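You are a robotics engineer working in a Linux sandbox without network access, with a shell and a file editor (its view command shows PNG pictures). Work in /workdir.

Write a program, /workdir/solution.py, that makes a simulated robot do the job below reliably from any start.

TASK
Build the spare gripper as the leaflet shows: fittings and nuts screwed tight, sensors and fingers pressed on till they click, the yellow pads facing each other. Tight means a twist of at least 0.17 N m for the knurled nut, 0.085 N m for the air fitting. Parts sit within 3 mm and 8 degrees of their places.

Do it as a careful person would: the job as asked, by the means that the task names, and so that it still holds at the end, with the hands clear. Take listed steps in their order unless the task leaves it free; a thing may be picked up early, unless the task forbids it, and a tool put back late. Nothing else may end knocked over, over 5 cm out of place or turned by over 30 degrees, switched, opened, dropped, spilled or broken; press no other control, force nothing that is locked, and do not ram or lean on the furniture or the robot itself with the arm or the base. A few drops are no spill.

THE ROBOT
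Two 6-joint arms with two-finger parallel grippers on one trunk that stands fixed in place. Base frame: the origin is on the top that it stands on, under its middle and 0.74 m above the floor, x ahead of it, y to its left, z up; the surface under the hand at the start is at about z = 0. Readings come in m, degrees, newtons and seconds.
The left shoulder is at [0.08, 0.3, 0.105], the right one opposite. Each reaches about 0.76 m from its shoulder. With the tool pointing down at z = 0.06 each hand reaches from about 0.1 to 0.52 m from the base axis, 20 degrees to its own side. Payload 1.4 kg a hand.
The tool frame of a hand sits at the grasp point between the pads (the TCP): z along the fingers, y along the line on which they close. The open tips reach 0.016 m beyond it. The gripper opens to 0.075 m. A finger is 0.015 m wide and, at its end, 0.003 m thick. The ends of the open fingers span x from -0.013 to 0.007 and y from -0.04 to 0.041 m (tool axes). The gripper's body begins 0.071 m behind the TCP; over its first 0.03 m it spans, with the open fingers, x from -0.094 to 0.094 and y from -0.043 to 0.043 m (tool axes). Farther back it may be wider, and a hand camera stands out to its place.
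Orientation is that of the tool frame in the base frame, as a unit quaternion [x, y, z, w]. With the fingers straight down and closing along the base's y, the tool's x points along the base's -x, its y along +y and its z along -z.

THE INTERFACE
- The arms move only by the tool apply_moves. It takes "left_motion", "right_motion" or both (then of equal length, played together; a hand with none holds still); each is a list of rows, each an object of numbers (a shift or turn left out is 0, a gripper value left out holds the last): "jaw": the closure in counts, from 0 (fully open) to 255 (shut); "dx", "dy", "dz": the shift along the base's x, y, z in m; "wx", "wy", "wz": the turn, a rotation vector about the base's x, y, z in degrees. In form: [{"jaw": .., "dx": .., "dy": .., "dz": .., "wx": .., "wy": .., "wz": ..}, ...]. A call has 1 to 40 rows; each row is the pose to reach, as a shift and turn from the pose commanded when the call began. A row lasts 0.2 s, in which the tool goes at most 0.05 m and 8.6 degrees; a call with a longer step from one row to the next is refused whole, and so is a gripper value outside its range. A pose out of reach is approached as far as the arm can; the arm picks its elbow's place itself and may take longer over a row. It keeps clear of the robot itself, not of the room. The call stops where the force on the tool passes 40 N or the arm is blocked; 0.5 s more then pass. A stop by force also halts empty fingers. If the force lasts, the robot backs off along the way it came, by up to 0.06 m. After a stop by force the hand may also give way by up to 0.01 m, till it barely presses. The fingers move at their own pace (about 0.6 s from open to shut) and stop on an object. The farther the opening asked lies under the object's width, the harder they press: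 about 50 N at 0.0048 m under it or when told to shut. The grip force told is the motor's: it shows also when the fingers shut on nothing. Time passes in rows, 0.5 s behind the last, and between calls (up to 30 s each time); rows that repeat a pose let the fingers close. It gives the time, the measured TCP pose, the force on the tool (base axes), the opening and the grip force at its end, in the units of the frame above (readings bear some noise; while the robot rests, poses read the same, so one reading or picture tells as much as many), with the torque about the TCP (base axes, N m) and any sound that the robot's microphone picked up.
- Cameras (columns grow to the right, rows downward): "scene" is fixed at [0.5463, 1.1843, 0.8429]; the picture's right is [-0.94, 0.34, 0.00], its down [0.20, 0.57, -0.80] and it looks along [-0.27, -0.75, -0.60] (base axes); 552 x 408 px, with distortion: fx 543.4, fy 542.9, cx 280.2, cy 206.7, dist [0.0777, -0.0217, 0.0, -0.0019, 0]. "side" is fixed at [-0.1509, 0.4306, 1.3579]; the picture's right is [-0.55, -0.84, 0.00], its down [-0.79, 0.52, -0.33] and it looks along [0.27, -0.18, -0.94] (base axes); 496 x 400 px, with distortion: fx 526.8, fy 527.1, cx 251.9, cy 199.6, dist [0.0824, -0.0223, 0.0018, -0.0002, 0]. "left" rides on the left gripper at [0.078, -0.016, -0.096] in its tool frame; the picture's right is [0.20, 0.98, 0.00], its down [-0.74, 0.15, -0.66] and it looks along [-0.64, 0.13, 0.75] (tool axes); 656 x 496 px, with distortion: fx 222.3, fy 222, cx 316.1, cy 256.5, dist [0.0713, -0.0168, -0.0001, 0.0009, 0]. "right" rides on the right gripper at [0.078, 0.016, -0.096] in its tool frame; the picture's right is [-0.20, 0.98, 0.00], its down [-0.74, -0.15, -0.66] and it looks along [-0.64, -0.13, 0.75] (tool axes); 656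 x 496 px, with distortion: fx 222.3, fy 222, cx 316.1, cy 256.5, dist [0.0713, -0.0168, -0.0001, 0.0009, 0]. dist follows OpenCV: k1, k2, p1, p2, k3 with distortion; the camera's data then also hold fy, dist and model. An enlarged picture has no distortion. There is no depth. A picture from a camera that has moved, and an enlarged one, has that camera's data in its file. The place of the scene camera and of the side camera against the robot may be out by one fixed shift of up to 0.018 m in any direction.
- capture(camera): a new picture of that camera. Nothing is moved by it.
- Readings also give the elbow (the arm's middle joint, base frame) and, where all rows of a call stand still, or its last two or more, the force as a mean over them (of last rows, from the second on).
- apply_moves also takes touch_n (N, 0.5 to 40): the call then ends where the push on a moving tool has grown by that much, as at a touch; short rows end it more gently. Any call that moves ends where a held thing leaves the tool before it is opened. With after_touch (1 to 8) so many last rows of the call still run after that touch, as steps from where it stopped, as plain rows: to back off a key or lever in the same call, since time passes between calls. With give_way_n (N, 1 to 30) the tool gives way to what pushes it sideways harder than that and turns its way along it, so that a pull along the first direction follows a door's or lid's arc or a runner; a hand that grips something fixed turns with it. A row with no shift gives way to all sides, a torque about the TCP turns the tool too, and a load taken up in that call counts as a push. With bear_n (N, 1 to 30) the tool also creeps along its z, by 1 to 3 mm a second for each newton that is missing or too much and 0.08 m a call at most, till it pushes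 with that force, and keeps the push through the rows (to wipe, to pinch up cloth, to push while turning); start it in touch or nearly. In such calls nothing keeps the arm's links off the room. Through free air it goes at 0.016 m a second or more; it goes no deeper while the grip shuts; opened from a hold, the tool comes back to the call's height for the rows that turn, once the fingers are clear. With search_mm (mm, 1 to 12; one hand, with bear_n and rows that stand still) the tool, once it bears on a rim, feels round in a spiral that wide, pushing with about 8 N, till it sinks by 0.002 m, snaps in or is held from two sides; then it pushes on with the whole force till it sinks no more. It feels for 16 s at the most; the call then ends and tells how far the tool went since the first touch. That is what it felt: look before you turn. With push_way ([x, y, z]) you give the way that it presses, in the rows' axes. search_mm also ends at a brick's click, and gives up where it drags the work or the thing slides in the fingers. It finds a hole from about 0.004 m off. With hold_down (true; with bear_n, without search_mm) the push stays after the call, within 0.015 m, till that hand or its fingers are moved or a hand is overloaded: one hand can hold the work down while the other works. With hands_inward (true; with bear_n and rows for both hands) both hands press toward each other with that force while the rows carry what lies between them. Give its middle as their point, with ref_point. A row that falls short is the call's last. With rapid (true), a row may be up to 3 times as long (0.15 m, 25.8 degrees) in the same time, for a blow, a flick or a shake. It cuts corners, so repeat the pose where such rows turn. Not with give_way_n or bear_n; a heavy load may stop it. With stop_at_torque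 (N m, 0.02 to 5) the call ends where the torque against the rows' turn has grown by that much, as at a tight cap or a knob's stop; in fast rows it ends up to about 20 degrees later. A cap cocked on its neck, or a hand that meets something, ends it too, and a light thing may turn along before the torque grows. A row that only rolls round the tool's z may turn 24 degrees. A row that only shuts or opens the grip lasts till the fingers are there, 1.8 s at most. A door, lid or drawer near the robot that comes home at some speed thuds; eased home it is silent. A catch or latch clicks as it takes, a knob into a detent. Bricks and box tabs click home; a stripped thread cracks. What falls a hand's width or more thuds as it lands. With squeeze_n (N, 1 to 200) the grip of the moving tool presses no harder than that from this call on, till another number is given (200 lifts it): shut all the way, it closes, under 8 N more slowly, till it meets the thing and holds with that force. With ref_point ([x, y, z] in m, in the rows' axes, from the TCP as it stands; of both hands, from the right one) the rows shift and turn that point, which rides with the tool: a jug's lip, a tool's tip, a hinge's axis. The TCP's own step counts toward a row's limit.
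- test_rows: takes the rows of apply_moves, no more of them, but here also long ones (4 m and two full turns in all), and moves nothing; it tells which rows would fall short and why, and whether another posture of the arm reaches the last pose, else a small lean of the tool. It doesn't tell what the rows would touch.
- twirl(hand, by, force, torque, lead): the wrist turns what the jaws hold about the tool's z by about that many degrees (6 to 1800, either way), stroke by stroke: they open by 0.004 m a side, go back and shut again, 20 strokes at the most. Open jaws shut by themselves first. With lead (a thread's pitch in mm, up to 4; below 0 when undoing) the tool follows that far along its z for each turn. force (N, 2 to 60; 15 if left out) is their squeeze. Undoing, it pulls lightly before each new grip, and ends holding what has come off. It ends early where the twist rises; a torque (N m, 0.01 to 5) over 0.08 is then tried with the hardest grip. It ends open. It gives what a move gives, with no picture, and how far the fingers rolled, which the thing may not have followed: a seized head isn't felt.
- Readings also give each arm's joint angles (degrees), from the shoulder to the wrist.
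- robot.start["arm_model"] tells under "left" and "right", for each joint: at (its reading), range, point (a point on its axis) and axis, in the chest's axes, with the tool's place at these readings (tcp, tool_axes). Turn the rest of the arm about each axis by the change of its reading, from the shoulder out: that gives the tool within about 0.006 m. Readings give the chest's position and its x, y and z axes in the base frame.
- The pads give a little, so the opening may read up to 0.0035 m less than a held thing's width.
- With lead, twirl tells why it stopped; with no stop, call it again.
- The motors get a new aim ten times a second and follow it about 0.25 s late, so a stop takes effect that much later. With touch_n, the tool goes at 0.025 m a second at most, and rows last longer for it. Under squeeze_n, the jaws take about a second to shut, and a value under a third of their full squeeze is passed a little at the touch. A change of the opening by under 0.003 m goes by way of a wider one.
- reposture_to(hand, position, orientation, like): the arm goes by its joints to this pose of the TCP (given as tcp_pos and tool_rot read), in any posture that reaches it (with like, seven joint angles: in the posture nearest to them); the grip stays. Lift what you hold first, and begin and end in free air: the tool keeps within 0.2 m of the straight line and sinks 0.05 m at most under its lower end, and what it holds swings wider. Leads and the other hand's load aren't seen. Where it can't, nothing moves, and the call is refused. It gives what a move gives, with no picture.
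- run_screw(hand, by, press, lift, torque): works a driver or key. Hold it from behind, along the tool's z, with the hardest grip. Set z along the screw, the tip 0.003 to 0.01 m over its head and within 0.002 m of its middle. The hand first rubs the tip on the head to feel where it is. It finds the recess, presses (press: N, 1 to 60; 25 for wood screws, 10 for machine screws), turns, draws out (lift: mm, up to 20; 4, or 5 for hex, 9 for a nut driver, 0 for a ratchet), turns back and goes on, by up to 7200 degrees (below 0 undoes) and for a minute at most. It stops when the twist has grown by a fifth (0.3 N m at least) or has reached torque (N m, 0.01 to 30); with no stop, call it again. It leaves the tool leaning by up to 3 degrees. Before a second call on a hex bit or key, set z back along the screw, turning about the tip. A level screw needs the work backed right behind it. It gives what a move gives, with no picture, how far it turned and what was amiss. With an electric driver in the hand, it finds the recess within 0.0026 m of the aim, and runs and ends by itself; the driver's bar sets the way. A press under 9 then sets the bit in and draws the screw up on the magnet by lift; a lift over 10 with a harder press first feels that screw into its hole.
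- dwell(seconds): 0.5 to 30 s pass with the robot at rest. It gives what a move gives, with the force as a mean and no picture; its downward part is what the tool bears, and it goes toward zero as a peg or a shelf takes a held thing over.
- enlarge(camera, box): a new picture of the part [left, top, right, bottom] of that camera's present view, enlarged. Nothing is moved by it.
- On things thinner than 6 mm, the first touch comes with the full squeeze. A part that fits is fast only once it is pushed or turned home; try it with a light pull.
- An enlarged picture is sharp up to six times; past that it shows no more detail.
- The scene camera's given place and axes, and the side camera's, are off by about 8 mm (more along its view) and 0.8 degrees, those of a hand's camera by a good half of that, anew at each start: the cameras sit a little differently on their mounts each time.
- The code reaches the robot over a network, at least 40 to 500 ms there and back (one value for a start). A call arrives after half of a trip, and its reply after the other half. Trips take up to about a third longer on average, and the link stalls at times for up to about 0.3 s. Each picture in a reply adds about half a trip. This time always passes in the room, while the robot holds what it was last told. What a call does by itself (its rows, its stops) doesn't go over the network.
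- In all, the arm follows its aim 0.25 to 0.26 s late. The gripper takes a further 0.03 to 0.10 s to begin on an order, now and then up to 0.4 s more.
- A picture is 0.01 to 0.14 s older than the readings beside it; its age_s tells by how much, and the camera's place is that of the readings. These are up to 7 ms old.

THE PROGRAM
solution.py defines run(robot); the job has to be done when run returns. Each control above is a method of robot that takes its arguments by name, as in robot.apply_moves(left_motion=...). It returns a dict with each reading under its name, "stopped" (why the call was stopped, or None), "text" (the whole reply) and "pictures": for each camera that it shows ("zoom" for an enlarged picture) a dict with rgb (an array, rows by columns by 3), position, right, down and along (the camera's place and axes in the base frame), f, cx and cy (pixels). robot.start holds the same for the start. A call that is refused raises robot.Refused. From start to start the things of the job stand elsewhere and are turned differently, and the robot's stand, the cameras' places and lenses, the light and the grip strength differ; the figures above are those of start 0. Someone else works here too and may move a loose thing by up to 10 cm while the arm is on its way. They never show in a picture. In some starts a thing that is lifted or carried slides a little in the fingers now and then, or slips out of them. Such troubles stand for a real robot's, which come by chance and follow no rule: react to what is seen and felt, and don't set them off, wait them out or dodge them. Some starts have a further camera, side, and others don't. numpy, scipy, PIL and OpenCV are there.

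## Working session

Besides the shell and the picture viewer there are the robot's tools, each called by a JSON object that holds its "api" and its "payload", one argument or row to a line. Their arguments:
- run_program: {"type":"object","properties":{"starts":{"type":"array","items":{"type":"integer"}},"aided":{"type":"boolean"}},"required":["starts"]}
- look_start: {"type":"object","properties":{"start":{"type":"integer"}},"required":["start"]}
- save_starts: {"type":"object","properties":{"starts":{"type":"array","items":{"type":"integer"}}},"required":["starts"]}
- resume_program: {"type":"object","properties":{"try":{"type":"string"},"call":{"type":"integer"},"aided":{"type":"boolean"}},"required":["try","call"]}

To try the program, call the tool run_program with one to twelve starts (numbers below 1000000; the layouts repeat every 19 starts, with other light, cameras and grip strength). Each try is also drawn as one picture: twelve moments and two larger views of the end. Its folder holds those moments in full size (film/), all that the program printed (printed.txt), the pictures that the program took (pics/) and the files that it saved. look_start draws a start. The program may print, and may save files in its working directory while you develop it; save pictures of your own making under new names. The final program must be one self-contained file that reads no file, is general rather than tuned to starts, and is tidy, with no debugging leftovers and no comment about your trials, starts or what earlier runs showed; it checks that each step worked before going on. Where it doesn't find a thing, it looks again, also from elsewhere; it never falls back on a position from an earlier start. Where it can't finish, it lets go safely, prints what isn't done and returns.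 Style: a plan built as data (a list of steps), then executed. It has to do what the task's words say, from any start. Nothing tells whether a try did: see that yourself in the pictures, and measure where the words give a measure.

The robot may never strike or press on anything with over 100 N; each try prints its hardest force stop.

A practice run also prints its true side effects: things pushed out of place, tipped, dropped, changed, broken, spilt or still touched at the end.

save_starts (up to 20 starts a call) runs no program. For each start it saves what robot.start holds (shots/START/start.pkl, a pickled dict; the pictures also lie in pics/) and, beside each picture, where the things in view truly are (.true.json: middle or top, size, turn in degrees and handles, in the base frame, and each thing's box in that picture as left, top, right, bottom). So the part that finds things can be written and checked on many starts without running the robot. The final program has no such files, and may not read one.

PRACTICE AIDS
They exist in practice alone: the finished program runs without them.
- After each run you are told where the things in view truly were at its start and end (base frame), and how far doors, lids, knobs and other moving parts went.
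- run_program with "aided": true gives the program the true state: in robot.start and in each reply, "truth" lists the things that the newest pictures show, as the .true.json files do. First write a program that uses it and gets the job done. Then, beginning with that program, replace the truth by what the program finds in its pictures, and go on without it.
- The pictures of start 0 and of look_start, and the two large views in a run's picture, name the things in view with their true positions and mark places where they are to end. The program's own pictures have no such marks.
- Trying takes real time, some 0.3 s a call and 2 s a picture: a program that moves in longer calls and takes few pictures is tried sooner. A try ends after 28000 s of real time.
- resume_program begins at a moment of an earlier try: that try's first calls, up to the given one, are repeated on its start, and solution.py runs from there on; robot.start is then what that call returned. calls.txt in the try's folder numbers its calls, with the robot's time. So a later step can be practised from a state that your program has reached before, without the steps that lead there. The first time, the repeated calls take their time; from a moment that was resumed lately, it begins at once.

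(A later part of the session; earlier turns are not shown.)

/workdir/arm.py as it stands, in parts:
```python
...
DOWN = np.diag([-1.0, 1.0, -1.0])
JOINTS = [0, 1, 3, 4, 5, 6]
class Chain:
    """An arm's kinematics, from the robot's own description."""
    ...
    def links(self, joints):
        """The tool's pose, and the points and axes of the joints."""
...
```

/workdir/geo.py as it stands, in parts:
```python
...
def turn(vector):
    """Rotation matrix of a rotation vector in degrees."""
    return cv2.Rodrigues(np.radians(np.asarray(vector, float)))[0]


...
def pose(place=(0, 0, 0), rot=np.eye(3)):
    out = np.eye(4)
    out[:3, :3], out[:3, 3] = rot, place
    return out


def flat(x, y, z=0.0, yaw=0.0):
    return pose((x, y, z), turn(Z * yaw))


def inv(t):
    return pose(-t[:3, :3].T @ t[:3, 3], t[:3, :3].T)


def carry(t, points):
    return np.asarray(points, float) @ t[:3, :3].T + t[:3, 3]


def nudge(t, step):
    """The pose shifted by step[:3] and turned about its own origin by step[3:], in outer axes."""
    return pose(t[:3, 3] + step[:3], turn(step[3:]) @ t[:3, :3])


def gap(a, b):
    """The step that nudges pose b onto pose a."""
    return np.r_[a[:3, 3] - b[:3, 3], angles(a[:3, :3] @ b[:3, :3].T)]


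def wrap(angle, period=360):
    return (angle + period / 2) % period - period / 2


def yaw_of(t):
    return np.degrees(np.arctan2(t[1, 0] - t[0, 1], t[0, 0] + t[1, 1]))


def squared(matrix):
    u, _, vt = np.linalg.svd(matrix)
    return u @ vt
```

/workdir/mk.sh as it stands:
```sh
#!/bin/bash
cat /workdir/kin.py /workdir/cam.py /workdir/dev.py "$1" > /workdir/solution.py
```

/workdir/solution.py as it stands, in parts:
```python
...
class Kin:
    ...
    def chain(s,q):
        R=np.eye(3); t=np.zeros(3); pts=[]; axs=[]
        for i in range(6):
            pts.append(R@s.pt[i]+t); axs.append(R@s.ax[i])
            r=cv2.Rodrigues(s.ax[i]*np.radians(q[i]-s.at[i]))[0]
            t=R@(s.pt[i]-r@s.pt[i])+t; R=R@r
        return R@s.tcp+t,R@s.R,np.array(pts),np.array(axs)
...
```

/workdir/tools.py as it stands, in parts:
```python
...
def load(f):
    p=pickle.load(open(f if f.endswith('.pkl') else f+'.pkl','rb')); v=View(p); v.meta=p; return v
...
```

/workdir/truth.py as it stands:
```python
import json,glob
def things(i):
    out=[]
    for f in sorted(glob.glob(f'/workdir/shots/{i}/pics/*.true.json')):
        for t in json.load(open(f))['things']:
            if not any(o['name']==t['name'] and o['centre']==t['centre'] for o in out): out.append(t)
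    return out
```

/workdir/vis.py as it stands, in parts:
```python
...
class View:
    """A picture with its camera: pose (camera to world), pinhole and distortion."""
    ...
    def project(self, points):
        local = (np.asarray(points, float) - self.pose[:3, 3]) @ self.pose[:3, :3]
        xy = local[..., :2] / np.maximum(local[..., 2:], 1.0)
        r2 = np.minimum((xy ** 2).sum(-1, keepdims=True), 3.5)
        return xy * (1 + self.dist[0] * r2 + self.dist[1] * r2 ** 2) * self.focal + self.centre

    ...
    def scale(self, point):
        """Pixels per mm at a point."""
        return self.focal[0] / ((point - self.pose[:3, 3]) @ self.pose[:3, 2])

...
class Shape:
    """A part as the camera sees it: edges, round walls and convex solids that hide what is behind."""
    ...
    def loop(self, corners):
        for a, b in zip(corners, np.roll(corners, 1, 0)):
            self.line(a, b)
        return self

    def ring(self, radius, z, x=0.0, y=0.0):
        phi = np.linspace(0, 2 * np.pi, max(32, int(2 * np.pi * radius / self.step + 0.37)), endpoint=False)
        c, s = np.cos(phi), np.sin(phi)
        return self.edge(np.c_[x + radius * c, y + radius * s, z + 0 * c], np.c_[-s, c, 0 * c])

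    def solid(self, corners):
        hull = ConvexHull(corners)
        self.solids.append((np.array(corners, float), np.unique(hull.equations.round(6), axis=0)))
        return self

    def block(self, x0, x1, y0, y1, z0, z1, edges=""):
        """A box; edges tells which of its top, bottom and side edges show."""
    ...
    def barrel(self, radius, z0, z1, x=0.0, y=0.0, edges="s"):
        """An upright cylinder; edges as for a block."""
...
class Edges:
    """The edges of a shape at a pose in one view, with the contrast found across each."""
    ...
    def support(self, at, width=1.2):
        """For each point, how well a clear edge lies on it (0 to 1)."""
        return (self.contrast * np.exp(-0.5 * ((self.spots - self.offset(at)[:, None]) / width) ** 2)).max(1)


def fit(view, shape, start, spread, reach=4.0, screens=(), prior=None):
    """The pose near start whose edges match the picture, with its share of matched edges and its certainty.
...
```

View /workdir/v/a.png

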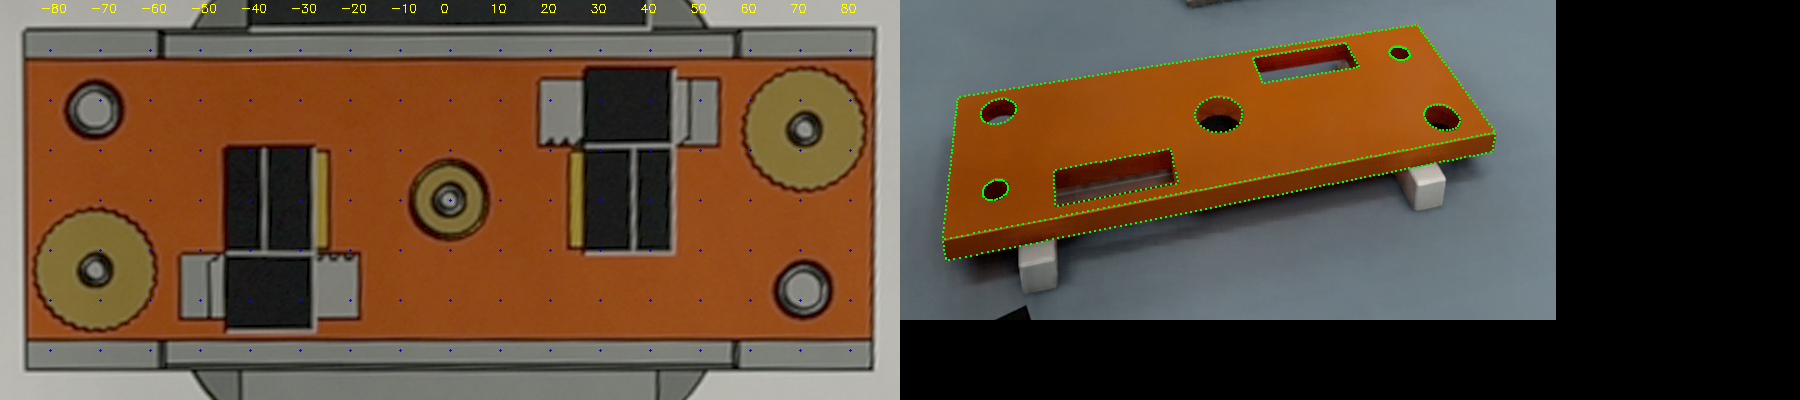

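```bash
cd /workdir
python3 -c "
import pickle,numpy as np
np.set_printoptions(precision=2,suppress=True,linewidth=200)
L=pickle.load(open('runs/006_start2/hyst.pkl','rb'))
q0=L[4][1]
for l in L[:12]+L[19:50]: print(l[1]-q0,l[2]-q0.round(1),l[4],l[5])
"
```

```text
[-2.  0.  0.  0.  0.  0.] [-2.2 -0.2  0.5 -0.5  0.2 -0.3] [ 0.5 -0.2  2.2] [-0.09  0.07 -0.04]
[-1.5  0.   0.   0.   0.   0. ] [-1.8 -0.2  0.4 -0.4  0.1 -0.2] [-1.2  0.7 -1.9] [-0.01  0.   -0.03]
[-1.  0.  0.  0.  0.  0.] [-1.1 -0.2  0.4 -0.4  0.1 -0.1] [-0.6  0.4 -0.7] [ 0.01  0.   -0.02]
[-0.5  0.   0.   0.   0.   0. ] [-0.6 -0.2  0.4 -0.4  0.1 -0.1] [-0.4 -0.2 -1.1] [ 0.01 -0.01 -0.04]
[0. 0. 0. 0. 0. 0.] [-0.1 -0.2  0.4 -0.4  0.1 -0.1] [ 0.8 -0.1  0.1] [0.02 0.   0.02]
[0.5 0.  0.  0.  0.  0. ] [ 0.3 -0.2  0.4 -0.4  0.1 -0.1] [-0.9 -0.3  0.9] [ 0.01 -0.02 -0.01]
[1. 0. 0. 0. 0. 0.] [ 0.8 -0.2  0.2 -0.3  0.  -0.1] [-1.3  0.8 -1.1] [ 0.02 -0.02 -0.01]
[1.5 0.  0.  0.  0.  0. ] [ 1.3 -0.2  0.2 -0.4  0.   0. ] [ 0.  -0.2 -0.4] [-0.01  0.02 -0.02]
[2. 0. 0. 0. 0. 0.] [ 1.7 -0.2  0.2 -0.3  0.  -0.1] [-3.8  0.8 -2.3] [ 0.01 -0.04  0.01]
[1.75 0.   0.   0.   0.   0.  ] [ 1.7 -0.1  0.2 -0.2  0.1 -0.1] [-4.6  0.6 -3.1] [-0.06 -0.07 -0.05]
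[1.5 0.  0.  0.  0.  0. ] [ 1.4 -0.2  0.2 -0.3  0.  -0.2] [-0.6 -0.2 -0.1] [ 0.   -0.03  0.03]
[1.25 0.   0.   0.   0.   0.  ] [ 1.3 -0.2  0.2 -0.4  0.  -0.1] [ 0.8 -0.1 -0.3] [-0.02  0.03 -0.04]
[ 0. -2.  0.  0.  0.  0.] [-0.3 -1.9  0.  -0.2  0.  -0.2] [1.4 0.1 1.1] [ 0.01 -0.02  0.  ]
[ 0.  -1.5  0.   0.   0.   0. ] [-0.2 -1.7 -0.1 -0.1  0.  -0.2] [-3.8  1.  -2.5] [-0.08 -0.08 -0.04]
[ 0. -1.  0.  0.  0.  0.] [-0.3 -1.3 -0.1 -0.1 -0.1 -0.2] [-1.   0.7 -0.7] [-0.03 -0.02  0.01]
[ 0.  -0.5  0.   0.   0.   0. ] [-0.2 -0.9  0.  -0.1 -0.1 -0.2] [ 2.  -0.1  1.3] [ 0.01  0.06 -0.03]
[0. 0. 0. 0. 0. 0.] [-0.3 -0.4  0.  -0.1 -0.1 -0.2] [-0.1  0.  -0.3] [0.   0.02 0.01]
[0.  0.5 0.  0.  0.  0. ] [-0.2  0.   0.  -0.1 -0.1 -0.2] [3.6 0.8 1.9] [ 0.    0.05 -0.03]
[0. 1. 0. 0. 0. 0.] [-0.2  0.5  0.   0.  -0.1 -0.2] [-0.9  0.1 -0.7] [-0.01 -0.01 -0.05]
[0.  1.5 0.  0.  0.  0. ] [-0.2  1.1 -0.2  0.2 -0.1 -0.2] [-0.5  0.5 -0.3] [-0.01 -0.02 -0.01]
[0. 2. 0. 0. 0. 0.] [-0.3  1.6 -0.2  0.2 -0.1 -0.2] [1.2 0.7 1. ] [0.02 0.   0.01]
[0.   1.75 0.   0.   0.   0.  ] [-0.2  1.6 -0.2  0.3 -0.1 -0.1] [-2.5 -0.6 -0.9] [ 0.   -0.04 -0.02]
[0.  1.5 0.  0.  0.  0. ] [-0.2  1.6 -0.2  0.3 -0.1 -0.2] [-0.8 -1.6 -0.2] [ 0.01 -0.04  0.03]
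[0.   1.25 0.   0.   0.   0.  ] [-0.4  1.3  0.1  0.  -0.1 -0.1] [-3.2 -0.1 -1.9] [-0.03 -0.05  0.03]
[0. 1. 0. 0. 0. 0.] [-0.2  1.2  0.1  0.  -0.1 -0.1] [-0.1 -0.6  0. ] [-0.05 -0.02 -0.03]
[0.   0.75 0.   0.   0.   0.  ] [-0.2  0.9  0.1 -0.1 -0.1 -0.1] [0.1 0.  0.5] [-0.04 -0.03  0.02]
[0.  0.5 0.  0.  0.  0. ] [-0.3  0.9  0.1 -0.1 -0.1 -0.2] [ 0.  -0.3 -0.4] [ 0.01 -0.05  0.01]
[0. 0. 0. 0. 0. 0.] [-0.2 -0.2  0.6 -0.5 -0.1 -0.2] [ 4.1 -0.7  2.2] [0.01 0.06 0.02]
[ 0.  -0.5  0.   0.   0.   0. ] [-0.1 -0.3  0.6 -0.4 -0.1 -0.1] [ 0.1 -0.3 -1.2] [ 0.   -0.02 -0.02]
[ 0. -1.  0.  0.  0.  0.] [-0.4 -0.6  0.1 -0.2 -0.1 -0.2] [4.2 0.6 1.6] [-0.01  0.04  0.02]
[0. 0. 0. 0. 0. 0.] [-0.2 -0.5  0.2 -0.3 -0.1 -0.1] [-1.9 -0.4 -0.4] [ 0.02 -0.02  0.  ]
[ 0.  0. -2.  0.  0.  0.] [ 0.  -0.3 -1.6 -0.2  0.  -0.1] [ 1.1  0.9 -0.8] [ 0.    0.03 -0.02]
[ 0.   0.  -1.5  0.   0.   0. ] [ 0.  -0.2 -1.3 -0.2  0.  -0.1] [2.4 0.3 1.4] [0.   0.   0.01]
[ 0.  0. -1.  0.  0.  0.] [ 0.  -0.2 -0.9 -0.2 -0.1 -0.1] [ 1.  -0.2  1.1] [ 0.   -0.03 -0.04]
[ 0.   0.  -0.5  0.   0.   0. ] [ 0.  -0.2 -0.4 -0.1 -0.1 -0.1] [0.1 0.1 0.5] [ 0.03 -0.03  0.02]
[0. 0. 0. 0. 0. 0.] [-0.1 -0.2 -0.1 -0.1 -0.1 -0.1] [-0.7  0.1  0.4] [ 0.02 -0.04 -0.02]
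[0.  0.  0.5 0.  0.  0. ] [-0.3 -0.2  0.6 -0.2 -0.1 -0.1] [-0.2 -1.   1. ] [-0.02  0.03  0.04]
[0. 0. 1. 0. 0. 0.] [-0.1 -0.2  0.9 -0.1 -0.1 -0.1] [0.6 1.  0.4] [-0.01  0.    0.02]
[0.  0.  1.5 0.  0.  0. ] [-0.2 -0.1  1.1  0.  -0.1 -0.1] [ 0.7 -0.8  0.8] [-0.02  0.   -0.02]
[0. 0. 2. 0. 0. 0.] [-0.2 -0.2  2.1 -0.1 -0.1 -0.1] [ 0.9 -0.3  0.3] [-0.03  0.   -0.01]
[0.   0.   1.75 0.   0.   0.  ] [-0.2 -0.1  2.  -0.1 -0.1 -0.1] [-1.3 -0.3 -0.4] [0.   0.01 0.03]
[0.  0.  1.5 0.  0.  0. ] [-0.1 -0.1  1.7  0.  -0.1 -0.1] [-1.9  0.4 -1.7] [ 0.01  0.   -0.02]
[0.   0.   1.25 0.   0.   0.  ] [-0.1  0.   1.3  0.  -0.1 -0.1] [-2.2  0.1 -2.2] [ 0.01 -0.02 -0.01]
```

```bash
cd /workdir; python3 -c "
from truth import *; from geo import *
for i in range(19):
    T=things(i); h=[t for t in T if 'housing' in t['name']][0]; H=flat(h['centre'][0]*1000,h['centre'][1]*1000,38,h['yaw'])@flat(0,2.5)
    d=lambda p:[int(np.hypot(p[0]-60,p[1]-s*300)) for s in (1,-1)]
    S=carry(H,[(25,-54,0),(-25,-54,0),(71,14,0),(-71,-14,0)])
    print(i,'H',d(H[:3,3]),'screws',[min(d(p)) for p in S],'far parts',[(t['name'][-6:],d(np.array(t['centre'])*1000)) for t in T if (min(d(np.array(t['centre'])*1000))>470 or min(d(np.array(t['centre'])*1000))<170 or t['tilt']) and 'holder' not in t['name']],[(t['name'],t['centre'],t['tilt']) for t in T if t['tilt']])
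"
```

```text
0 H [327, 570] screws [288, 268, 370, 296] far parts [('itting', [592, 521])] []
1 H [428, 464] screws [374, 415, 387, 476] far parts [('el pin', [560, 475])] []
2 H [364, 372] screws [395, 369, 314, 310] far parts [('ed jaw', [147, 561]), ('el pin', [533, 138]), ('ed nut', [761, 529]), ('itting', [634, 136])] []
3 H [484, 345] screws [288, 325, 315, 386] far parts [('el pin', [557, 473]), ('finger', [153, 645])] []
4 H [562, 249] screws [263, 301, 183, 318] far parts [('itting', [693, 138]), ('ed nut', [574, 96]), ('itting', [497, 138])] []
5 H [333, 594] screws [388, 387, 328, 353] far parts [('finger', [118, 636])] []
6 H [578, 321] screws [262, 293, 304, 353] far parts [('pinion', [633, 105]), ('finger', [512, 150]), ('itting', [859, 335])] [('air fitting', [0.311, -0.522, 0.009], 90)]
7 H [273, 532] screws [326, 290, 326, 230] far parts [('pinion', [122, 581]), ('ed jaw', [148, 744]), ('finger', [142, 719]), ('itting', [560, 471])] []
8 H [326, 316] screws [296, 259, 323, 263] far parts [('ed jaw', [166, 645]), ('finger', [162, 550])] []
9 H [364, 506] screws [333, 305, 415, 321] far parts [('el pin', [607, 471]), ('sensor', [470, 146])] []
10 H [190, 629] screws [203, 154, 262, 120] far parts [('ed jaw', [163, 752]), ('sensor', [554, 478]), ('sensor', [533, 169])] []
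11 H [321, 480] screws [307, 266, 384, 263] far parts [('el pin', [546, 514]), ('finger', [105, 663]), ('sensor', [488, 129])] []
12 H [315, 568] screws [287, 256, 368, 271] far parts [('finger', [133, 664])] []
13 H [297, 436] screws [332, 285, 366, 229] far parts [('el pin', [574, 153]), ('finger', [494, 867]), ('itting', [487, 617]), ('sensor', [524, 551])] []
14 H [242, 570] screws [198, 184, 279, 223] far parts [('finger', [135, 722]), ('ed nut', [141, 459])] []
15 H [417, 424] screws [462, 422, 386, 363] far parts [('pinion', [615, 482]), ('el pin', [566, 489]), ('finger', [136, 594]), ('ed nut', [765, 475])] []
16 H [359, 459] screws [337, 302, 412, 307] far parts [('pinion', [751, 488]), ('el pin', [532, 493]), ('finger', [159, 733]), ('finger', [164, 495])] []
17 H [199, 545] screws [240, 258, 163, 251] far parts [('ed jaw', [158, 692]), ('finger', [143, 716]), ('sensor', [515, 157])] [('gripper finger', [0.151, 0.411, 0.01], 86)]
18 H [373, 494] screws [322, 366, 328, 426] far parts [('el pin', [592, 511])] []
```

```bash
cd /workdir; cat > shapes.py <<'E'
from vis import *

TOP = 39.0  # height of the housing's top face; the housing's frame lies in that face


def housing_shape():
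    s = Shape(2.0).block(-85, 85, -33.9, 33.9, -27.4, -12, "b")
    s.loop([(-85, -33.9, 0), (85, -33.9, 0), (85, 33.9, 0), (-85, 33.9, 0)])
    s.block(-41.9, 41.9, -68.9, -33.9, -27.4, 0.2, "tsb").block(-39.9, 39.9, 33.9, 64, -27.4, 0.1, "tsb")
    for k in (1, -1):
        s.block(k * 58.2, k * 85, -33.9, 33.9, -12, 0).block(-58.2, 58.2, k * 25.2, k * 33.9, -12, 0)
        s.block(k * 15, k * 58.2, -9.5, 9.5, -12, -0.4).block(k * 38.35, k * 58.2, -k * 9.5, -k * 25.2, -12, -0.4, "t")
        s.line((k * 58.2, -33.9, 0), (k * 58.2, 33.9, 0)).line((-58.2, k * 25.2, 0), (58.2, k * 25.2, 0))
        s.line((k * 15, -9.5, -0.4), (k * 15, 9.5, -0.4)).line((k * 15, k * 9.5, -0.4), (k * 58.2, k * 9.5, -0.4))
        s.line((k * 85, 33.9, 0), (k * 85, 33.9, -27.4)).line((k * 85, -33.9, 0), (k * 85, -33.9, -27.4))
        s.ring(5.3, 0, k * 71.15, -k * 18).ring(6.55, 0.2, k * 25, -53.9).ring(6.4, 0.1, k * 25, 52.2)
        s.barrel(2.7, 0, 21.35, k * 71.2, k * 14.1, "st")
    return s.barrel(2.95, -12, 7)


def cover_shape():
    s = Shape(2.0).block(-85, 85, -27.9, 27.9, 0, 8, "tsb").ring(7.8, 8)
    for k in (1, -1):
        s.ring(5.7, 8, k * 71.2, -k * 18).ring(3.6, 8, k * 71.2, k * 14.1)
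        s.loop([(k * x, k * y, 8) for x, y in ((18.1, 10.7), (54.2, 10.7), (54.2, 24), (18.1, 24))])
    return s


def fitting_shape():
    s = Shape(0.7).barrel(6.3, 1.3, 8, edges="sb").barrel(8.27, 24.2, 32.3, edges="st")
    s.barrel(7.97, 32.3, 36, edges="st").ring(3.96, 36)
    corners = [(10.4 * np.cos(a), 10.4 * np.sin(a)) for a in np.arange(6) * np.pi / 3]
    for z in (8, 24.2):
        s.loop([(x, y, z) for x, y in corners])
    for x, y in corners:
        s.line((x, y, 8), (x, y, 24.2))
    return s.solid([(x, y, z) for x, y in corners for z in (8, 24.2)])


def pinion_shape():
    return Shape(0.7).barrel(6.9, 12, 26, edges="st").ring(3.3, 26).barrel(10.1, 0, 12, edges="sb")


def rack_shape():
    s = Shape(1.0).block(-38, 38, -7.2, 7.2, 0, 11.5, "tsb").block(-32.8, -19.2, -5.3, 5.3, 11.5, 21.5, "st")
    return s.block(-30.5, -21.5, -4.5, 4.5, 21.5, 35, "st").block(-29, -23, -3, 3, 35, 36, "t")


def dowel_shape():
    return Shape(0.6).barrel(5, 1.2, 26.7, edges="stb").ring(3.7, 28)


def nut_shape():
    return Shape(0.7).barrel(12.1, 6.3, 17.8, edges="stb").ring(3.4, 18).barrel(7.5, 0, 6.3)


def sensor_shape():
    s = Shape(0.7).barrel(5.95, 0.5, 17.6, edges="sb").barrel(7.95, 17.6, 38, edges="sb").ring(6.5, 40.3)
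    return s.barrel(4.6, 38, 47, edges="st").ring(3.6, 47)


def finger_shape():
    s = Shape(1.2).block(-10.15, 7.8, -18.5, 18.5, 0, 20.8, "tsb").block(7.8, 10.4, -1.95, 17.6, 40, 67, "tsb")
    root = [(-10.15, -2.9, 20.8), (7.8, -2.9, 20.8), (7.8, 18.6, 20.8), (-10.15, 18.6, 20.8)]
    tip = [(-2.7, -2.9, 68), (7.8, -2.9, 68), (7.8, 18.6, 68), (-2.7, 18.6, 68)]
    for a, b in zip(root, tip):
        s.line(a, b)
    return s.loop(tip).solid(root + tip)


def claw_shape(width):
    """The robot's own two fingers at an opening, in the tool's frame."""
    s = Shape(1.0)
    for k in (1, -1):
        def at(*corners):
            return [(x, k * (width / 2 + y), z) for x, y, z in corners]
        s.line(*at((6.5, 3.0, 11.1), (6.5, 7.4, -13.5))).line(*at((6.5, 7.4, -13.5), (6.5, 20.5, -45)))
        s.line(*at((6.5, -0.3, 11.1), (6.5, 2.7, -45))).line(*at((-6.1, -0.3, 12.75), (-43.2, 1.5, -30)))
        s.line(*at((6.7, -0.3, 12.8), (6.7, 3.0, 12.8)))
        s.solid(at((6.5, -0.3, 12.8), (6.5, 3, 12.8), (4, -0.3, 15), (-4, -0.3, 15), (-4, 3, 15),
                   (6.5, 7.4, -13.5), (6.5, 1, -13.5), (-29, 0.8, -13.5), (-29, 7.4, -13.5)))
        s.solid(at((6.5, 7.4, -13.5), (6.5, 1, -13.5), (-29, 0.8, -13.5), (-29, 7.4, -13.5),
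                   (6.5, 3, -52), (6.5, 23.5, -52), (-62, 2.5, -52), (-62, 23.5, -52)))
    return s.block(-94, 7, -50, 50, -100, -52)


SHAPES = {"housing": housing_shape(), "cover": cover_shape(), "fitting": fitting_shape(), "pinion": pinion_shape(),
          "rack": rack_shape(), "dowel": dowel_shape(), "nut": nut_shape(), "sensor": sensor_shape(),
          "finger": finger_shape()}
E
cat >> arm.py <<'E'

    def solve(self, goal, seed=None):
        """Joints for a tool pose and their least margin to the limits in degrees (negative: out of reach)."""
        joints = self.guess(goal) if seed is None else np.array(seed, float)
        weight = np.array([1, 1, 1, 5, 5, 5.0])
        for _ in range(25):
            tool, slopes = self.slopes(joints)
            error, slopes = gap(goal, tool) * weight, slopes * weight[:, None]
            if np.abs(error).max() < 0.02:
                return joints, min((joints - self.limits[:, 0]).min(), (self.limits[:, 1] - joints).min())
            step = slopes.T @ np.linalg.solve(slopes @ slopes.T + 0.01 * np.eye(6), error)
            joints += step * min(1, 25 / np.abs(step).max())
        return joints, -99.0

    def guess(self, goal):
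        wrist = carry(goal, (-44, 0, -166)) - self.points[0]
        bearing = np.degrees(np.arctan2(wrist[1], wrist[0]))
        roll = wrap(np.degrees(np.arctan2(-goal[0, 1], goal[1, 1])) - bearing)
        return np.array([bearing * np.sign(self.axes[0, 2]), 15, 100, 60, 90, roll * np.sign(self.axes[5, 2])])
E
cat > hand.py <<'E'
from shapes import *
from arm import *

OPEN = 75.0
CAMERA = {side: pose((78, -16 * k, -96.2), squared(np.array(
    [[0.203 * k, -0.7386, -0.6428], [0.9792, 0.1536 * k, 0.1324 * k], [0.001 * k, -0.6563, 0.7545]])))
    for side, k in (("left", 1), ("right", -1))}


class Trouble(Exception):
    """A step that didn't work."""


class Calibration:
    """Kalman filter over both arms' errors and the housing's place.

    For each arm: joint offsets (6), the stand's shift and lean (6), the camera's seat (6) and sag (3).
    """
    SIZE = 21

    def __init__(self):
        arm = np.r_[1, 1, 1, 1.2, 1, 2, 2.5, 2.5, 2, 0.4, 0.4, 0.3, 6, 6, 6, 0.5, 0.5, 0.5, 0.3, 0.3, 0.4]
        self.state = np.r_[np.tile(np.r_[np.zeros(18), 0.1, 0.3, 0.7], 2), np.zeros(3)]
        self.spread = np.diag(np.r_[arm, arm, 30, 30, 10] ** 2)
        for index in (9, 10):
            both = [index, index + self.SIZE]
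            self.spread[np.ix_(both, both)] += 1.2 ** 2

    def housing(self, state=None):
        x, y, yaw = (self.state if state is None else state)[-3:]
        return flat(x, y, TOP, yaw)

    def loosen_housing(self, shift, yaw):
        self.spread[-3:, -3:] += np.diag(np.array([shift, shift, yaw], float) ** 2)

    def update(self, misfit, noise):
        """Takes in a measurement; misfit(state) is what it differs by from what a state predicts."""
        base = misfit(self.state)
        slopes = np.array([misfit(self.state + 0.01 * e) - base for e in np.eye(len(self.state))]).T / 0.01
        total = slopes @ self.spread @ slopes.T + noise
        gain = self.spread @ slopes.T @ np.linalg.inv(total)
        self.state = self.state - gain @ base
        self.spread = self.spread - gain @ total @ gain.T
        return float(base @ np.linalg.solve(total, base))


class Hand:
    """One arm with its gripper and camera. Poses are true ones (mm) unless they are called read."""

    def __init__(self, robot, side, calibration):
        self.robot, self.side, self.calibration = robot, side, calibration
        self.chain = Chain(robot.start["arm_model"][side], np.array(robot.start["chest position"]))
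        first = 0 if side == "left" else Calibration.SIZE
        self.share = slice(first, first + Calibration.SIZE)
        self.lens = View(robot.start["pictures"][side])
        self.seat = CAMERA[side]
        self.take(robot.start)
        self.aim = self.read

    def take(self, reply):
        value = lambda name: np.array(reply[f"{self.side}_{name}"], float)
        self.read = pose(value("tcp_pos") * 1000, Rotation.from_quat(value("tool_rot")).as_matrix())
        self.joints, self.force, self.torque = value("joint angles")[JOINTS], value("wrist_force"), value("torque")
        self.width, self.squeeze = float(value("grip_width")) * 1000, float(value("gripper_force"))
        self.reply = reply
        return reply

    def corrector(self, read, joints):
        """A function that gives the true tool pose for a state of the calibration."""
        tool, points, axes = self.chain.links(joints)
        slopes = np.r_[np.radians(np.cross(axes, tool[:3, 3] - points)).T, axes.T]
        masses = [(points[2], 1.0), (points[3], 0.5), (carry(tool, (-40, 0, -110)), 1.0)]
        moments = np.array([sum(mass * np.cross(Z, points[j] - at) @ -axes[j] for at, mass in masses[j - 1:])
                            for j in (1, 2, 3)]) / -300
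        stand = pose(self.chain.points[0] * (1, 1, 0))

        def true_tool(state):
            errors = state[self.share]
            offsets = errors[:6] + np.r_[0, errors[18:] * moments, 0, 0]
            return nudge(stand, errors[6:12]) @ inv(stand) @ nudge(read, slopes @ offsets)
        return true_tool

    def true(self, read, joints):
        return self.corrector(read, joints)(self.calibration.state)

    @property
    def tool(self):
        return self.true(self.read, self.joints)

    def mount(self, state=None):
        return nudge(self.seat, (self.calibration.state if state is None else state)[self.share][12:18])

    def solve(self, goal, seed=None):
        """The read pose, the joints and their margin that put the tool at goal."""
        joints, margin = self.chain.solve(goal, seed)
        if margin < -20:
            return goal, joints, margin
        read = nudge(goal, gap(goal, self.true(goal, joints)))
        read = nudge(read, gap(goal, self.true(read, joints)))
        return (read,) + self.chain.solve(read, joints)

    def play(self, reads, opening=None, **options):
        """One call through these read poses."""
        rows = []
        for read in reads:
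            step = gap(read, self.aim)
            rows.append(dict(zip(("dx", "dy", "dz", "wx", "wy", "wz"), map(float, np.r_[step[:3] / 1000, step[3:]]))))
            if opening is not None:
                rows[-1]["jaw"] = int(round(255 * (1 - np.clip(opening / OPEN, 0, 1))))
        self.take(self.robot.apply_moves(**{f"{self.side}_motion": rows}, **options))
        self.aim = self.read if self.reply["stopped"] or "bear_n" in options else reads[-1]
        return self.reply

    def shift(self, step, pace=30.0, rest=0, **options):
        """Moves the commanded pose by a step (mm, degrees) along a straight line."""
        step = np.r_[step, np.zeros(6 - len(step))]
        count = int(max(np.linalg.norm(step[:3]) / pace, np.linalg.norm(step[3:]) / 8) + 0.999) or 1
        return self.play([nudge(self.aim, step * min(i + 1, count) / count) for i in range(count + rest)], **options)

    def line(self, goal, **options):
        return self.shift(gap(goal, self.tool), **options)

    def settle(self, goal, within=0.6, tries=6):
        """Corrects the command till the tool has got to goal in spite of the joints' friction."""
        for _ in range(tries):
            error = gap(goal, self.tool)
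            if np.linalg.norm(error * (1, 1, 0.5, 0.6, 0.6, 0.3)) < within:
                break
            self.shift(error * 0.8)
        return gap(goal, self.tool)

    def swing(self, stations, **options):
        """Goes through joint positions, straight in the joints."""
        self.aim = nudge(self.aim, 0.5 * gap(self.read, self.aim))
        offset = inv(self.chain.links(self.joints)[0]) @ self.read
        reads, last = [], self.chain.solve(self.aim @ inv(offset), self.joints)[0]
        for station in stations:
            fine = [self.chain.links(last + (station - last) * i / 12)[0] for i in range(13)]
            steps = np.array([gap(b, a) for a, b in zip(fine, fine[1:])])
            count = int(12 * max(np.linalg.norm(steps[:, :3], axis=1).max() / 42,
                                 np.linalg.norm(steps[:, 3:], axis=1).max() / 8) + 1)
            reads += [self.chain.links(last + (station - last) * (i + 1) / count)[0] @ offset for i in range(count)]
            last = station
        for first in range(0, len(reads), 20):
            if self.play(reads[first:first + 20], **options)["stopped"]:
                raise Trouble(f"the {self.side} arm was stopped on its way: {self.reply['stopped']}")

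    def grip(self, opening, **options):
        return self.play([self.aim], opening=opening, **options)

    def look(self, point=None, size=None):
        """A picture, enlarged to size mm around a point if one is given, with the camera's true pose."""
        if point is None:
            picture = self.robot.capture(camera=self.side)["pictures"][self.side]
        else:
            self.lens.pose = self.tool @ self.mount()
            half = np.clip(size / 2 * self.lens.scale(np.asarray(point)), 41.5, 247) * np.array([1.31, 1])
            middle = np.clip(self.lens.project(point), half, self.lens.rgb.shape[1::-1] - half)
            box = [int(v) for v in np.r_[middle - half, middle + half]]
            picture = self.robot.enlarge(camera=self.side, box=box)["pictures"]["zoom"]
        view = View(picture)
        view.corrector = self.corrector(view.pose @ inv(self.seat), self.joints)
        view.hand, view.width = self, self.width
        return self.place(view)

    def place(self, view):
        view.tool = view.corrector(self.calibration.state)
        view.pose = view.tool @ self.mount()
        view.screens = [(claw_shape(view.width), view.tool, 0.6)]
        return view

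    def find_camera(self):
        """Learns where the camera sits from the fingers that it sees."""
        for opening in (OPEN, 20.0):
            self.grip(opening)
            view = self.look(carry(self.tool, (0, 0, -8)), 45 + opening * 0.55)
            view.pose, claws = self.mount(), claw_shape(opening)
            starts = [pose(view.pose[:3, :3] @ (a, b, 0)) for a in range(-12, 13, 3) for b in range(-12, 13, 3)]
            blur = view.scale(np.zeros(3)) * 1.5
            starts.sort(key=lambda at: -Edges(view, claws, at, 2 * blur, blur=2.0).support(at, blur).mean())
            at, match, certainty = max((fit(view, claws, at, (8, 8, 8, 0.3, 0.3, 0.3), 3) for at in starts[:5]),
                                       key=lambda result: result[1])
            note("claws", view, claws, at, match)
            if match > 0.5:
                noise = np.linalg.inv(certainty) * 4 + np.diag([0.25, 0.25, 0.25, 0.3, 0.3, 0.3]) ** 2
                self.calibration.update(lambda state: gap(view.pose @ inv(self.mount(state)), at), noise)

    def learn(self, view, at, certainty):
        """Takes a sighting of the housing into the calibration."""
        seen = view.pose
        relative = inv(seen) @ at
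        noise = np.linalg.inv(certainty) * 9 + np.diag([0.5, 0.5, 0.35, 0.12, 0.12, 0.15]) ** 2
        surprise = self.calibration.update(
            lambda state: gap(view.corrector(state) @ self.mount(state) @ relative, self.calibration.housing(state)), noise)
        self.place(view)
        return surprise
E
cat > debug.py <<'E'
import pickle, sys, time, copy, os
np.set_printoptions(precision=2,suppress=True,linewidth=200)
class Counted:
    def __init__(s,robot): s.__dict__.update(robot=robot,n=0,start=robot.start,Refused=robot.Refused,t=0,truth=robot.start.get('truth'))
    def __getattr__(s,name):
        f=getattr(s.robot,name)
        def call(**kw):
            try: r=f(**kw)
            finally: s.n+=1
            s.t=r.get('time_s',s.t)
            if r.get('truth'): s.truth=r['truth']
            return r
        return call
ROBOT=None; NOTE=[0]
def say(*a): print(f'[{ROBOT.n} {ROBOT.t:.0f}s]',*a,flush=True)
def note(tag,view,shape=None,at=None,match=None,**kw):
    if ROBOT is None: return
    NOTE[0]+=1; name=f'n{ROBOT.n:04d}_{tag}'
    kind=[k for k,v in SHAPES.items() if v is shape]
    d=dict(pose=view.pose,focal=view.focal,centre=view.centre,dist=view.dist,png=cv2.imencode('.png',view.rgb)[1],kind=kind[0] if kind else None,at=at,match=match,tool=getattr(view,'tool',None),width=getattr(view,'width',None),side=getattr(getattr(view,'hand',None),'side',None),**kw)
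    pickle.dump(d,open(name+'.pkl','wb'))
def extra(reply):
    keys=('time_s','left_','right_','chest'); return ' | '.join(l for l in reply['text'].split('\n') if not l.startswith(keys) and 'joints allow' not in l)
def state(h,tag=''):
    say(tag,'p',h.tool[:3,3],'lag',gap(h.read,h.aim)[:3].round(1),'f',h.force,'tq',h.torque,f'w {h.width:.1f} g {h.squeeze:.0f}',extra(h.reply))
NAMES={'gripper housing':'housing','pinion':'pinion','gripper cover':'cover','toothed jaw':'rack','dowel pin':'dowel','gripper finger':'finger','knurled nut':'nut','air fitting':'fitting','jaw sensor':'sensor'}
def true_things(truth=None):
    out={}
    for t in truth or ROBOT.truth:
        if t['name'] in NAMES:
            k=NAMES[t['name']]; at=flat(t['centre'][0]*1000,t['centre'][1]*1000,t['foot_top_z'][0]*1000,t['yaw'])
            out.setdefault(k,[]).append(at@flat(0,2.5,TOP) if k=='housing' else at)
    return out
class Pk(pickle.Pickler):
    def persistent_id(s,o):
        if isinstance(o,Counted): return ('robot',)
        if isinstance(o,type) and globals().get(o.__name__) is o and o.__module__ in ('<run_path>','__main__'): return ('cls',o.__name__)
        if isinstance(o,Shape):
            for k,v in SHAPES.items():
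                if v is o: return ('shape',k)
        if type(o).__name__=='function' and '<locals>' in o.__qualname__: return ('none',)
class Up(pickle.Unpickler):
    def persistent_load(s,p): return ROBOT if p[0]=='robot' else globals()[p[1]] if p[0]=='cls' else SHAPES[p[1]] if p[0]=='shape' else None
def checkpoint(obj,tag):
    Pk(open(f'ck_{tag}.pk','wb')).dump((ROBOT.n,obj)); say('CHECKPOINT',tag)
def restore(path):
    ROBOT.n,obj=Up(open('/workdir/runs/'+path,'rb')).load(); return obj
def begin(robot):
    global ROBOT
    ROBOT=Counted(robot); return ROBOT
E
cat > mk.py <<'E'
#!/usr/bin/env python3
import sys,re
mods=open('/workdir/modules.txt').read().split()
src=''
for f in mods+['debug.py']+sys.argv[1:]:
    t=open('/workdir/'+f).read(); t=re.sub(r'^from (%s) import \*\n'%'|'.join(m[:-3] for m in mods),'',t,flags=re.M); src+=t+'\n\n'
open('/workdir/solution.py','w').write(src); compile(src,'s','exec')
E
chmod +x mk.py; echo geo.py vis.py shapes.py arm.py hand.py > modules.txt
cat > x0.py <<'E'
def level(tool_yaw,lean=0): return pose((0,0,0),turn(Z*tool_yaw)@turn(-Y*lean)@DOWN)
def at_tool(p,yaw,lean=0): return pose(p)@level(yaw,lean)
def bearing(h,p): d=p[:2]-h.chain.points[0][:2]; return np.degrees(np.arctan2(d[1],d[0]))
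def goto(h,goal,**kw):
    r,q,m=h.solve(goal); assert m>0,(goal,q,m); h.swing([q],**kw)
def search(view,shape,start,spread,reach,screens,span=9,step=3,yaws=(0,)):
    blur=view.scale(start[:3,3])*step/2
    starts=[nudge(start,np.r_[view.pose[:3,:3]@(a,b,0),0,0,y]) for a in np.arange(-span,span+.1,step) for b in np.arange(-span,span+.1,step) for y in yaws]
    starts.sort(key=lambda at:-Edges(view,shape,at,2*blur,screens,blur=2.0).support(at,blur).mean())
    return max((fit(view,shape,at,spread,reach,screens,prior=nudge(start,gap(at,start)*(0,0,0,0,0,1))) for at in starts[:4]),key=lambda r:r[1])
def see_housing(h,screens=(),wide=False,point=None,size=150):
    H=h.calibration.housing(); v=h.look(H[:3,3] if point is None else point,size); sc=v.screens+list(screens)
    at,m,c=search(v,SHAPES['housing'],H,(10,10,10,2,2,3),6,sc,12,6) if wide else fit(v,SHAPES['housing'],H,(3,3,2,.5,.5,2),3,sc)
    note('housing',v,SHAPES['housing'],at,m); g=gap(at,H); rel=inv(v.pose)@at
    s=h.learn(v,at,c) if m>0.45 else None
    say('housing',g,round(m,2),s and round(s,1)); return v.pose@rel,v
def setup(robot):
    cal=Calibration(); hands={s:Hand(robot,s,cal) for s in('left','right')}
    T=true_things(); H=T['housing'][0]; cal.state[-3:]=H[0,3],H[1,3],yaw_of(H); cal.spread[-3:,-3:]=np.eye(3)*0.3
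    for s,h in hands.items():
        h.shift([0,0,25]); h.find_camera(); say(s,cal.state[h.share][12:18]); h.grip(OPEN)
        b=bearing(h,H[:3,3]); home=h.joints
        for y,l in [(-70,5),(0,20),(70,5)]:
            goto(h,at_tool(H[:3,3]+(0,0,100)+turn(Z*(b+y))@X*20,b+y,l)); h.shift([0,0,0]); see_housing(h,wide=True)
        say(cal.state[h.share]); h.swing([home])
    return dict(cal=cal,hands=hands,T=T)
def see_held(h,kind,grasp,size=45):
    v=h.look(carry(h.tool@grasp,(0,0,{'finger':25,'cover':0}.get(kind,14))),size); start=v.tool@grasp
    at,m,c=search(v,SHAPES[kind],start,(2,2,2,2,2,8),2,v.screens,2,2,(0,) if kind!='fitting' else (-20,0,20)); note('held_'+kind,v,SHAPES[kind],at,m)
    g=inv(v.tool)@at; say('held',gap(g,grasp),round(m,2),'sd',np.sqrt(np.diag(np.linalg.inv(c)))); return g
def pick(h,kind,at,yaw,offset,opening,lean=0,size=60,squeeze=None):
    if yaw is None: yaw=bearing(h,at[:3,3])
    rel=inv(at)@at_tool(carry(at,offset),yaw,lean); hover=50 if kind!='finger' else 45
    goto(h,pose((0,0,hover))@at@rel,opening=opening); h.shift([0,0,0])
    v=h.look(carry(at,(0,0,15)),size); a2,m,c=search(v,SHAPES[kind],at,(6,6,2,.4,.4,5),3,v.screens,6); note('part_'+kind,v,SHAPES[kind],a2,m); say(kind,gap(a2,at),round(m,2))
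    at=flat(*a2[:3,3],yaw_of(a2)); goal=at@rel
    h.line(pose((0,0,8))@goal); h.line(goal); e=h.settle(goal); say('settled',e)
    grasp=inv(h.tool)@at; h.grip(0,**({'squeeze_n':squeeze} if squeeze else {})); state(h,'gripped'); h.shift([0,0,50]); state(h,'lifted')
    return see_held(h,kind,grasp,45 if kind not in('rack','finger','cover') else {'cover':120}.get(kind,70))
def over(h,kind,grasp,site,yaw,screens=(),clear=4):
    """brings the part's bottom over the site (housing frame pose); yaw None: round"""
    def goal(H,up):
        t=H@site@pose((0,0,up))
        if yaw is not None:
            g=t@inv(grasp); t=t@flat(0,0,0,yaw-np.degrees(np.arctan2(-g[0,1],g[1,1])))
        return t@inv(grasp)
    H=h.calibration.housing(); h.calibration.loosen_housing(2,1)
    goto(h,goal(H,32)); h.shift([0,0,0]); H,v=see_housing(h,list(screens)+[(SHAPES[kind],h.tool@grasp,1.0)])
    h.line(goal(H,clear+6)); h.line(goal(H,clear)); say('settled',h.settle(goal(H,clear)))
    H,v=see_housing(h,list(screens)+[(SHAPES[kind],h.tool@grasp,1.0)],point=carry(H@site,(0,0,5)),size=80)
    say('settled',h.settle(goal(H,clear),0.5)); return H
def depth(h,grasp,H,site): return gap(inv(H)@h.tool@grasp,site)
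E
cat > x1.py <<'E'
def run(robot):
    robot=begin(robot); W=setup(robot); checkpoint(W,'setup')
    h=W['hands']['right']; T=W['T']
    g=pick(h,'fitting',T['fitting'][0],None,(0,0,28),35); W['g']=g; checkpoint(W,'picked')
    site=flat(25,-53.9); H=over(h,'fitting',g,site,bearing(h,carry(W['cal'].housing(),site[:3,3]))); W['H']=H; checkpoint(W,'over')
    for i in range(6): h.shift([0,0,0]); say(depth(h,g,H,site))
    h.shift([0,0,-14],pace=2,touch_n=6); state(h,'down'); say(depth(h,g,H,site)); see_held(h,'fitting',g)
    h.play([h.aim]*5,bear_n=8); state(h,'bear'); say(depth(h,g,H,site)); see_held(h,'fitting',g); checkpoint(W,'in')
    for i in range(2):
        h.take(robot.twirl(hand='right',by=1500,force=15,torque=0.12,lead=1.0)); h.aim=h.read; state(h,'twirl'); say(depth(h,g,H,site)); note('tw',h.look(carry(H@site,(0,0,15)),60))
        say([t for t in robot.truth if t['name'] in('air fitting','gripper housing')])
    h.shift([0,0,40]); note('end',h.look(carry(H@site,(0,0,15)),60))
E
./mk.py x0.py x1.py
```

```text
(no output)
```

{"api": "run_program", "payload": {
  "starts": [2],
  "aided": true
}}

```text
start 2: the program crashed; ended at 58 s after 46 calls; force stops 0; side effects: gr fitting0 is still touched; picture: runs/008_start2/film.png
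truly, at the start (base frame, m): gripper housing middle [0.276, 0.004, 0.03], turned 73.0 degrees; pinion middle [0.405, -0.069, 0.013], turned 113.0 degrees; gripper cover middle [0.405, 0.227, 0.016], turned -85.0 degrees; toothed jaw middle [0.197, 0.245, 0.018], turned 4.0 degrees; dowel pin middle [0.174, -0.221, 0.014], turned -32.0 degrees; toothed jaw middle [0.457, 0.39, 0.018], turned 141.0 degrees; dowel pin middle [0.363, -0.371, 0.014], turned 20.0 degrees; gripper finger middle [0.239, 0.156, 0.034], turned 162.0 degrees; knurled nut middle [0.307, -0.135, 0.009], turned 35.0 degrees; air fitting middle [0.304, -0.191, 0.018], turned 103.0 degrees; jaw sensor middle [0.263, -0.267, 0.024], turned -92.0 degrees; gripper finger middle [0.304, 0.294, 0.034], turned -160.0 degrees; knurled nut middle [0.587, -0.25, 0.009], turned -50.0 degrees; air fitting middle [0.195, -0.32, 0.018], turned 110.0 degrees; jaw sensor middle [0.311, -0.308, 0.024], turned -47.0 degrees; pin holder middle [0.4, -0.304, 0.013], turned -110.0 degrees
truly, at the end (base frame, m): gripper housing middle [0.276, 0.004, 0.03], turned 73.0 degrees; pinion middle [0.405, -0.069, 0.013], turned 113.0 degrees; gripper cover middle [0.405, 0.227, 0.016], turned -85.0 degrees; toothed jaw middle [0.197, 0.245, 0.018], turned 4.0 degrees; dowel pin middle [0.174, -0.221, 0.014], turned -32.0 degrees; toothed jaw middle [0.457, 0.39, 0.018], turned 141.0 degrees; dowel pin middle [0.363, -0.371, 0.014], turned 20.0 degrees; gripper finger middle [0.239, 0.156, 0.034], turned 162.0 degrees; knurled nut middle [0.307, -0.135, 0.009], turned 35.0 degrees; air fitting middle [0.304, -0.191, 0.064], turned 103.0 degrees; jaw sensor middle [0.263, -0.267, 0.024], turned -92.0 degrees; gripper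 finger middle [0.304, 0.294, 0.034], turned -160.0 degrees; knurled nut middle [0.587, -0.25, 0.009], turned -50.0 degrees; air fitting middle [0.195, -0.32, 0.018], turned 110.0 degrees; jaw sensor middle [0.311, -0.308, 0.024], turned -47.0 degrees; cover rest middle [0.405, 0.227, 0.006], turned -85.0 degrees
[5 4s] left [  5.59  -4.36 -10.56  -0.05  -0.     0.02]
[9 10s] housing [ 0.52 -4.42  4.06 -1.41  1.6  -1.04] 0.78 3.2
[12 15s] housing [ 2.24  1.36 -0.14  0.15 -0.78  0.48] 0.7 9.2
[15 20s] housing [-0.15 -0.21 -0.28  0.45  0.    0.28] 0.75 2.9
[15 20s] [  0.14   0.18   0.69  -0.49   0.39   1.47   0.97   0.97  -1.13   0.46  -1.07  -0.01   5.06  -4.26 -11.14   0.02   0.36   0.02   0.1    0.16   0.59]
[21 27s] right [-2.9  -5.06  2.4   0.45 -0.03  0.42]
[25 32s] housing [ 0.22 -3.46 11.38  0.43  0.19  0.82] 0.73 3.9
[28 37s] housing [-0.29  0.43  0.19  0.49  0.14  0.17] 0.73 1.6
[31 42s] housing [ 0.61 -1.47  0.38 -0.39  0.27  0.17] 0.73 4.3
[31 42s] [ 0.03  0.72  0.52 -1.41 -0.09  0.71 -2.11 -0.44 -1.14 -0.15 -1.33  0.01 -3.05 -4.92  2.4   0.52  0.02  0.46  0.04  0.11  0.5 ]
[32 47s] CHECKPOINT setup
[35 49s] fitting [-0.72 -0.12 -0.09 -0.63  0.16  0.63] 0.66
[43 56s] settled [-1.15 -0.33 -0.94 -0.1   0.21 -0.07]
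[44 57s] gripped p [ 304.94 -191.1    28.76] lag [-2.   0.2 -1.2] f [-0.8  0.2 -0.5] tq [-0.02 -0.01  0.07] w 18.9 g 51 
[45 58s] lifted p [ 304.03 -190.64   74.87] lag [-2.6  0.2 -5. ] f [ 0.1 -0.2 -1.8] tq [ 0.03 -0.02  0.  ] w 18.9 g 51 
[46 58s] held [-0.61 -0.55  0.38  0.32  1.06  0.21] 0.65 sd [0.08 0.05 0.11 0.09 0.1  0.24]
[46 58s] CHECKPOINT picked
Traceback (most recent call last):
  File "solution.py", line 721, in run
    site=flat(25,-53.9); H=over(h,'fitting',g,site,bearing(h,carry(W['cal'].housing(),site[:3,3]))); W['H']=H; checkpoint(W,'over')
                           ~~~~^^^^^^^^^^^^^^^^^^^^^^^^^^^^^^^^^^^^^^^^^^^^^^^^^^^^^^^^^^^^^^^^^^^^
  File "solution.py", line 710, in over
    goto(h,goal(H,32)); h.shift([0,0,0]); H,v=see_housing(h,list(screens)+[(SHAPES[kind],h.tool@grasp,1.0)])
    ~~~~^^^^^^^^^^^^^^
  File "solution.py", line 667, in goto
    r,q,m=h.solve(goal); assert m>0,(goal,q,m); h.swing([q],**kw)
                                ^^^
AssertionError: (array([[ -0.66,  -0.76,   0.01, 332.27],
       [ -0.75,   0.66,   0.02,  13.84],
       [ -0.02,   0.01,  -1.  , 100.32],
       [  0.  ,   0.  ,   0.  ,   1.  ]]), array([48.1 , 46.48, 44.53, 88.92, 88.67, -1.58]), np.float64(-0.9193230360857854))
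```

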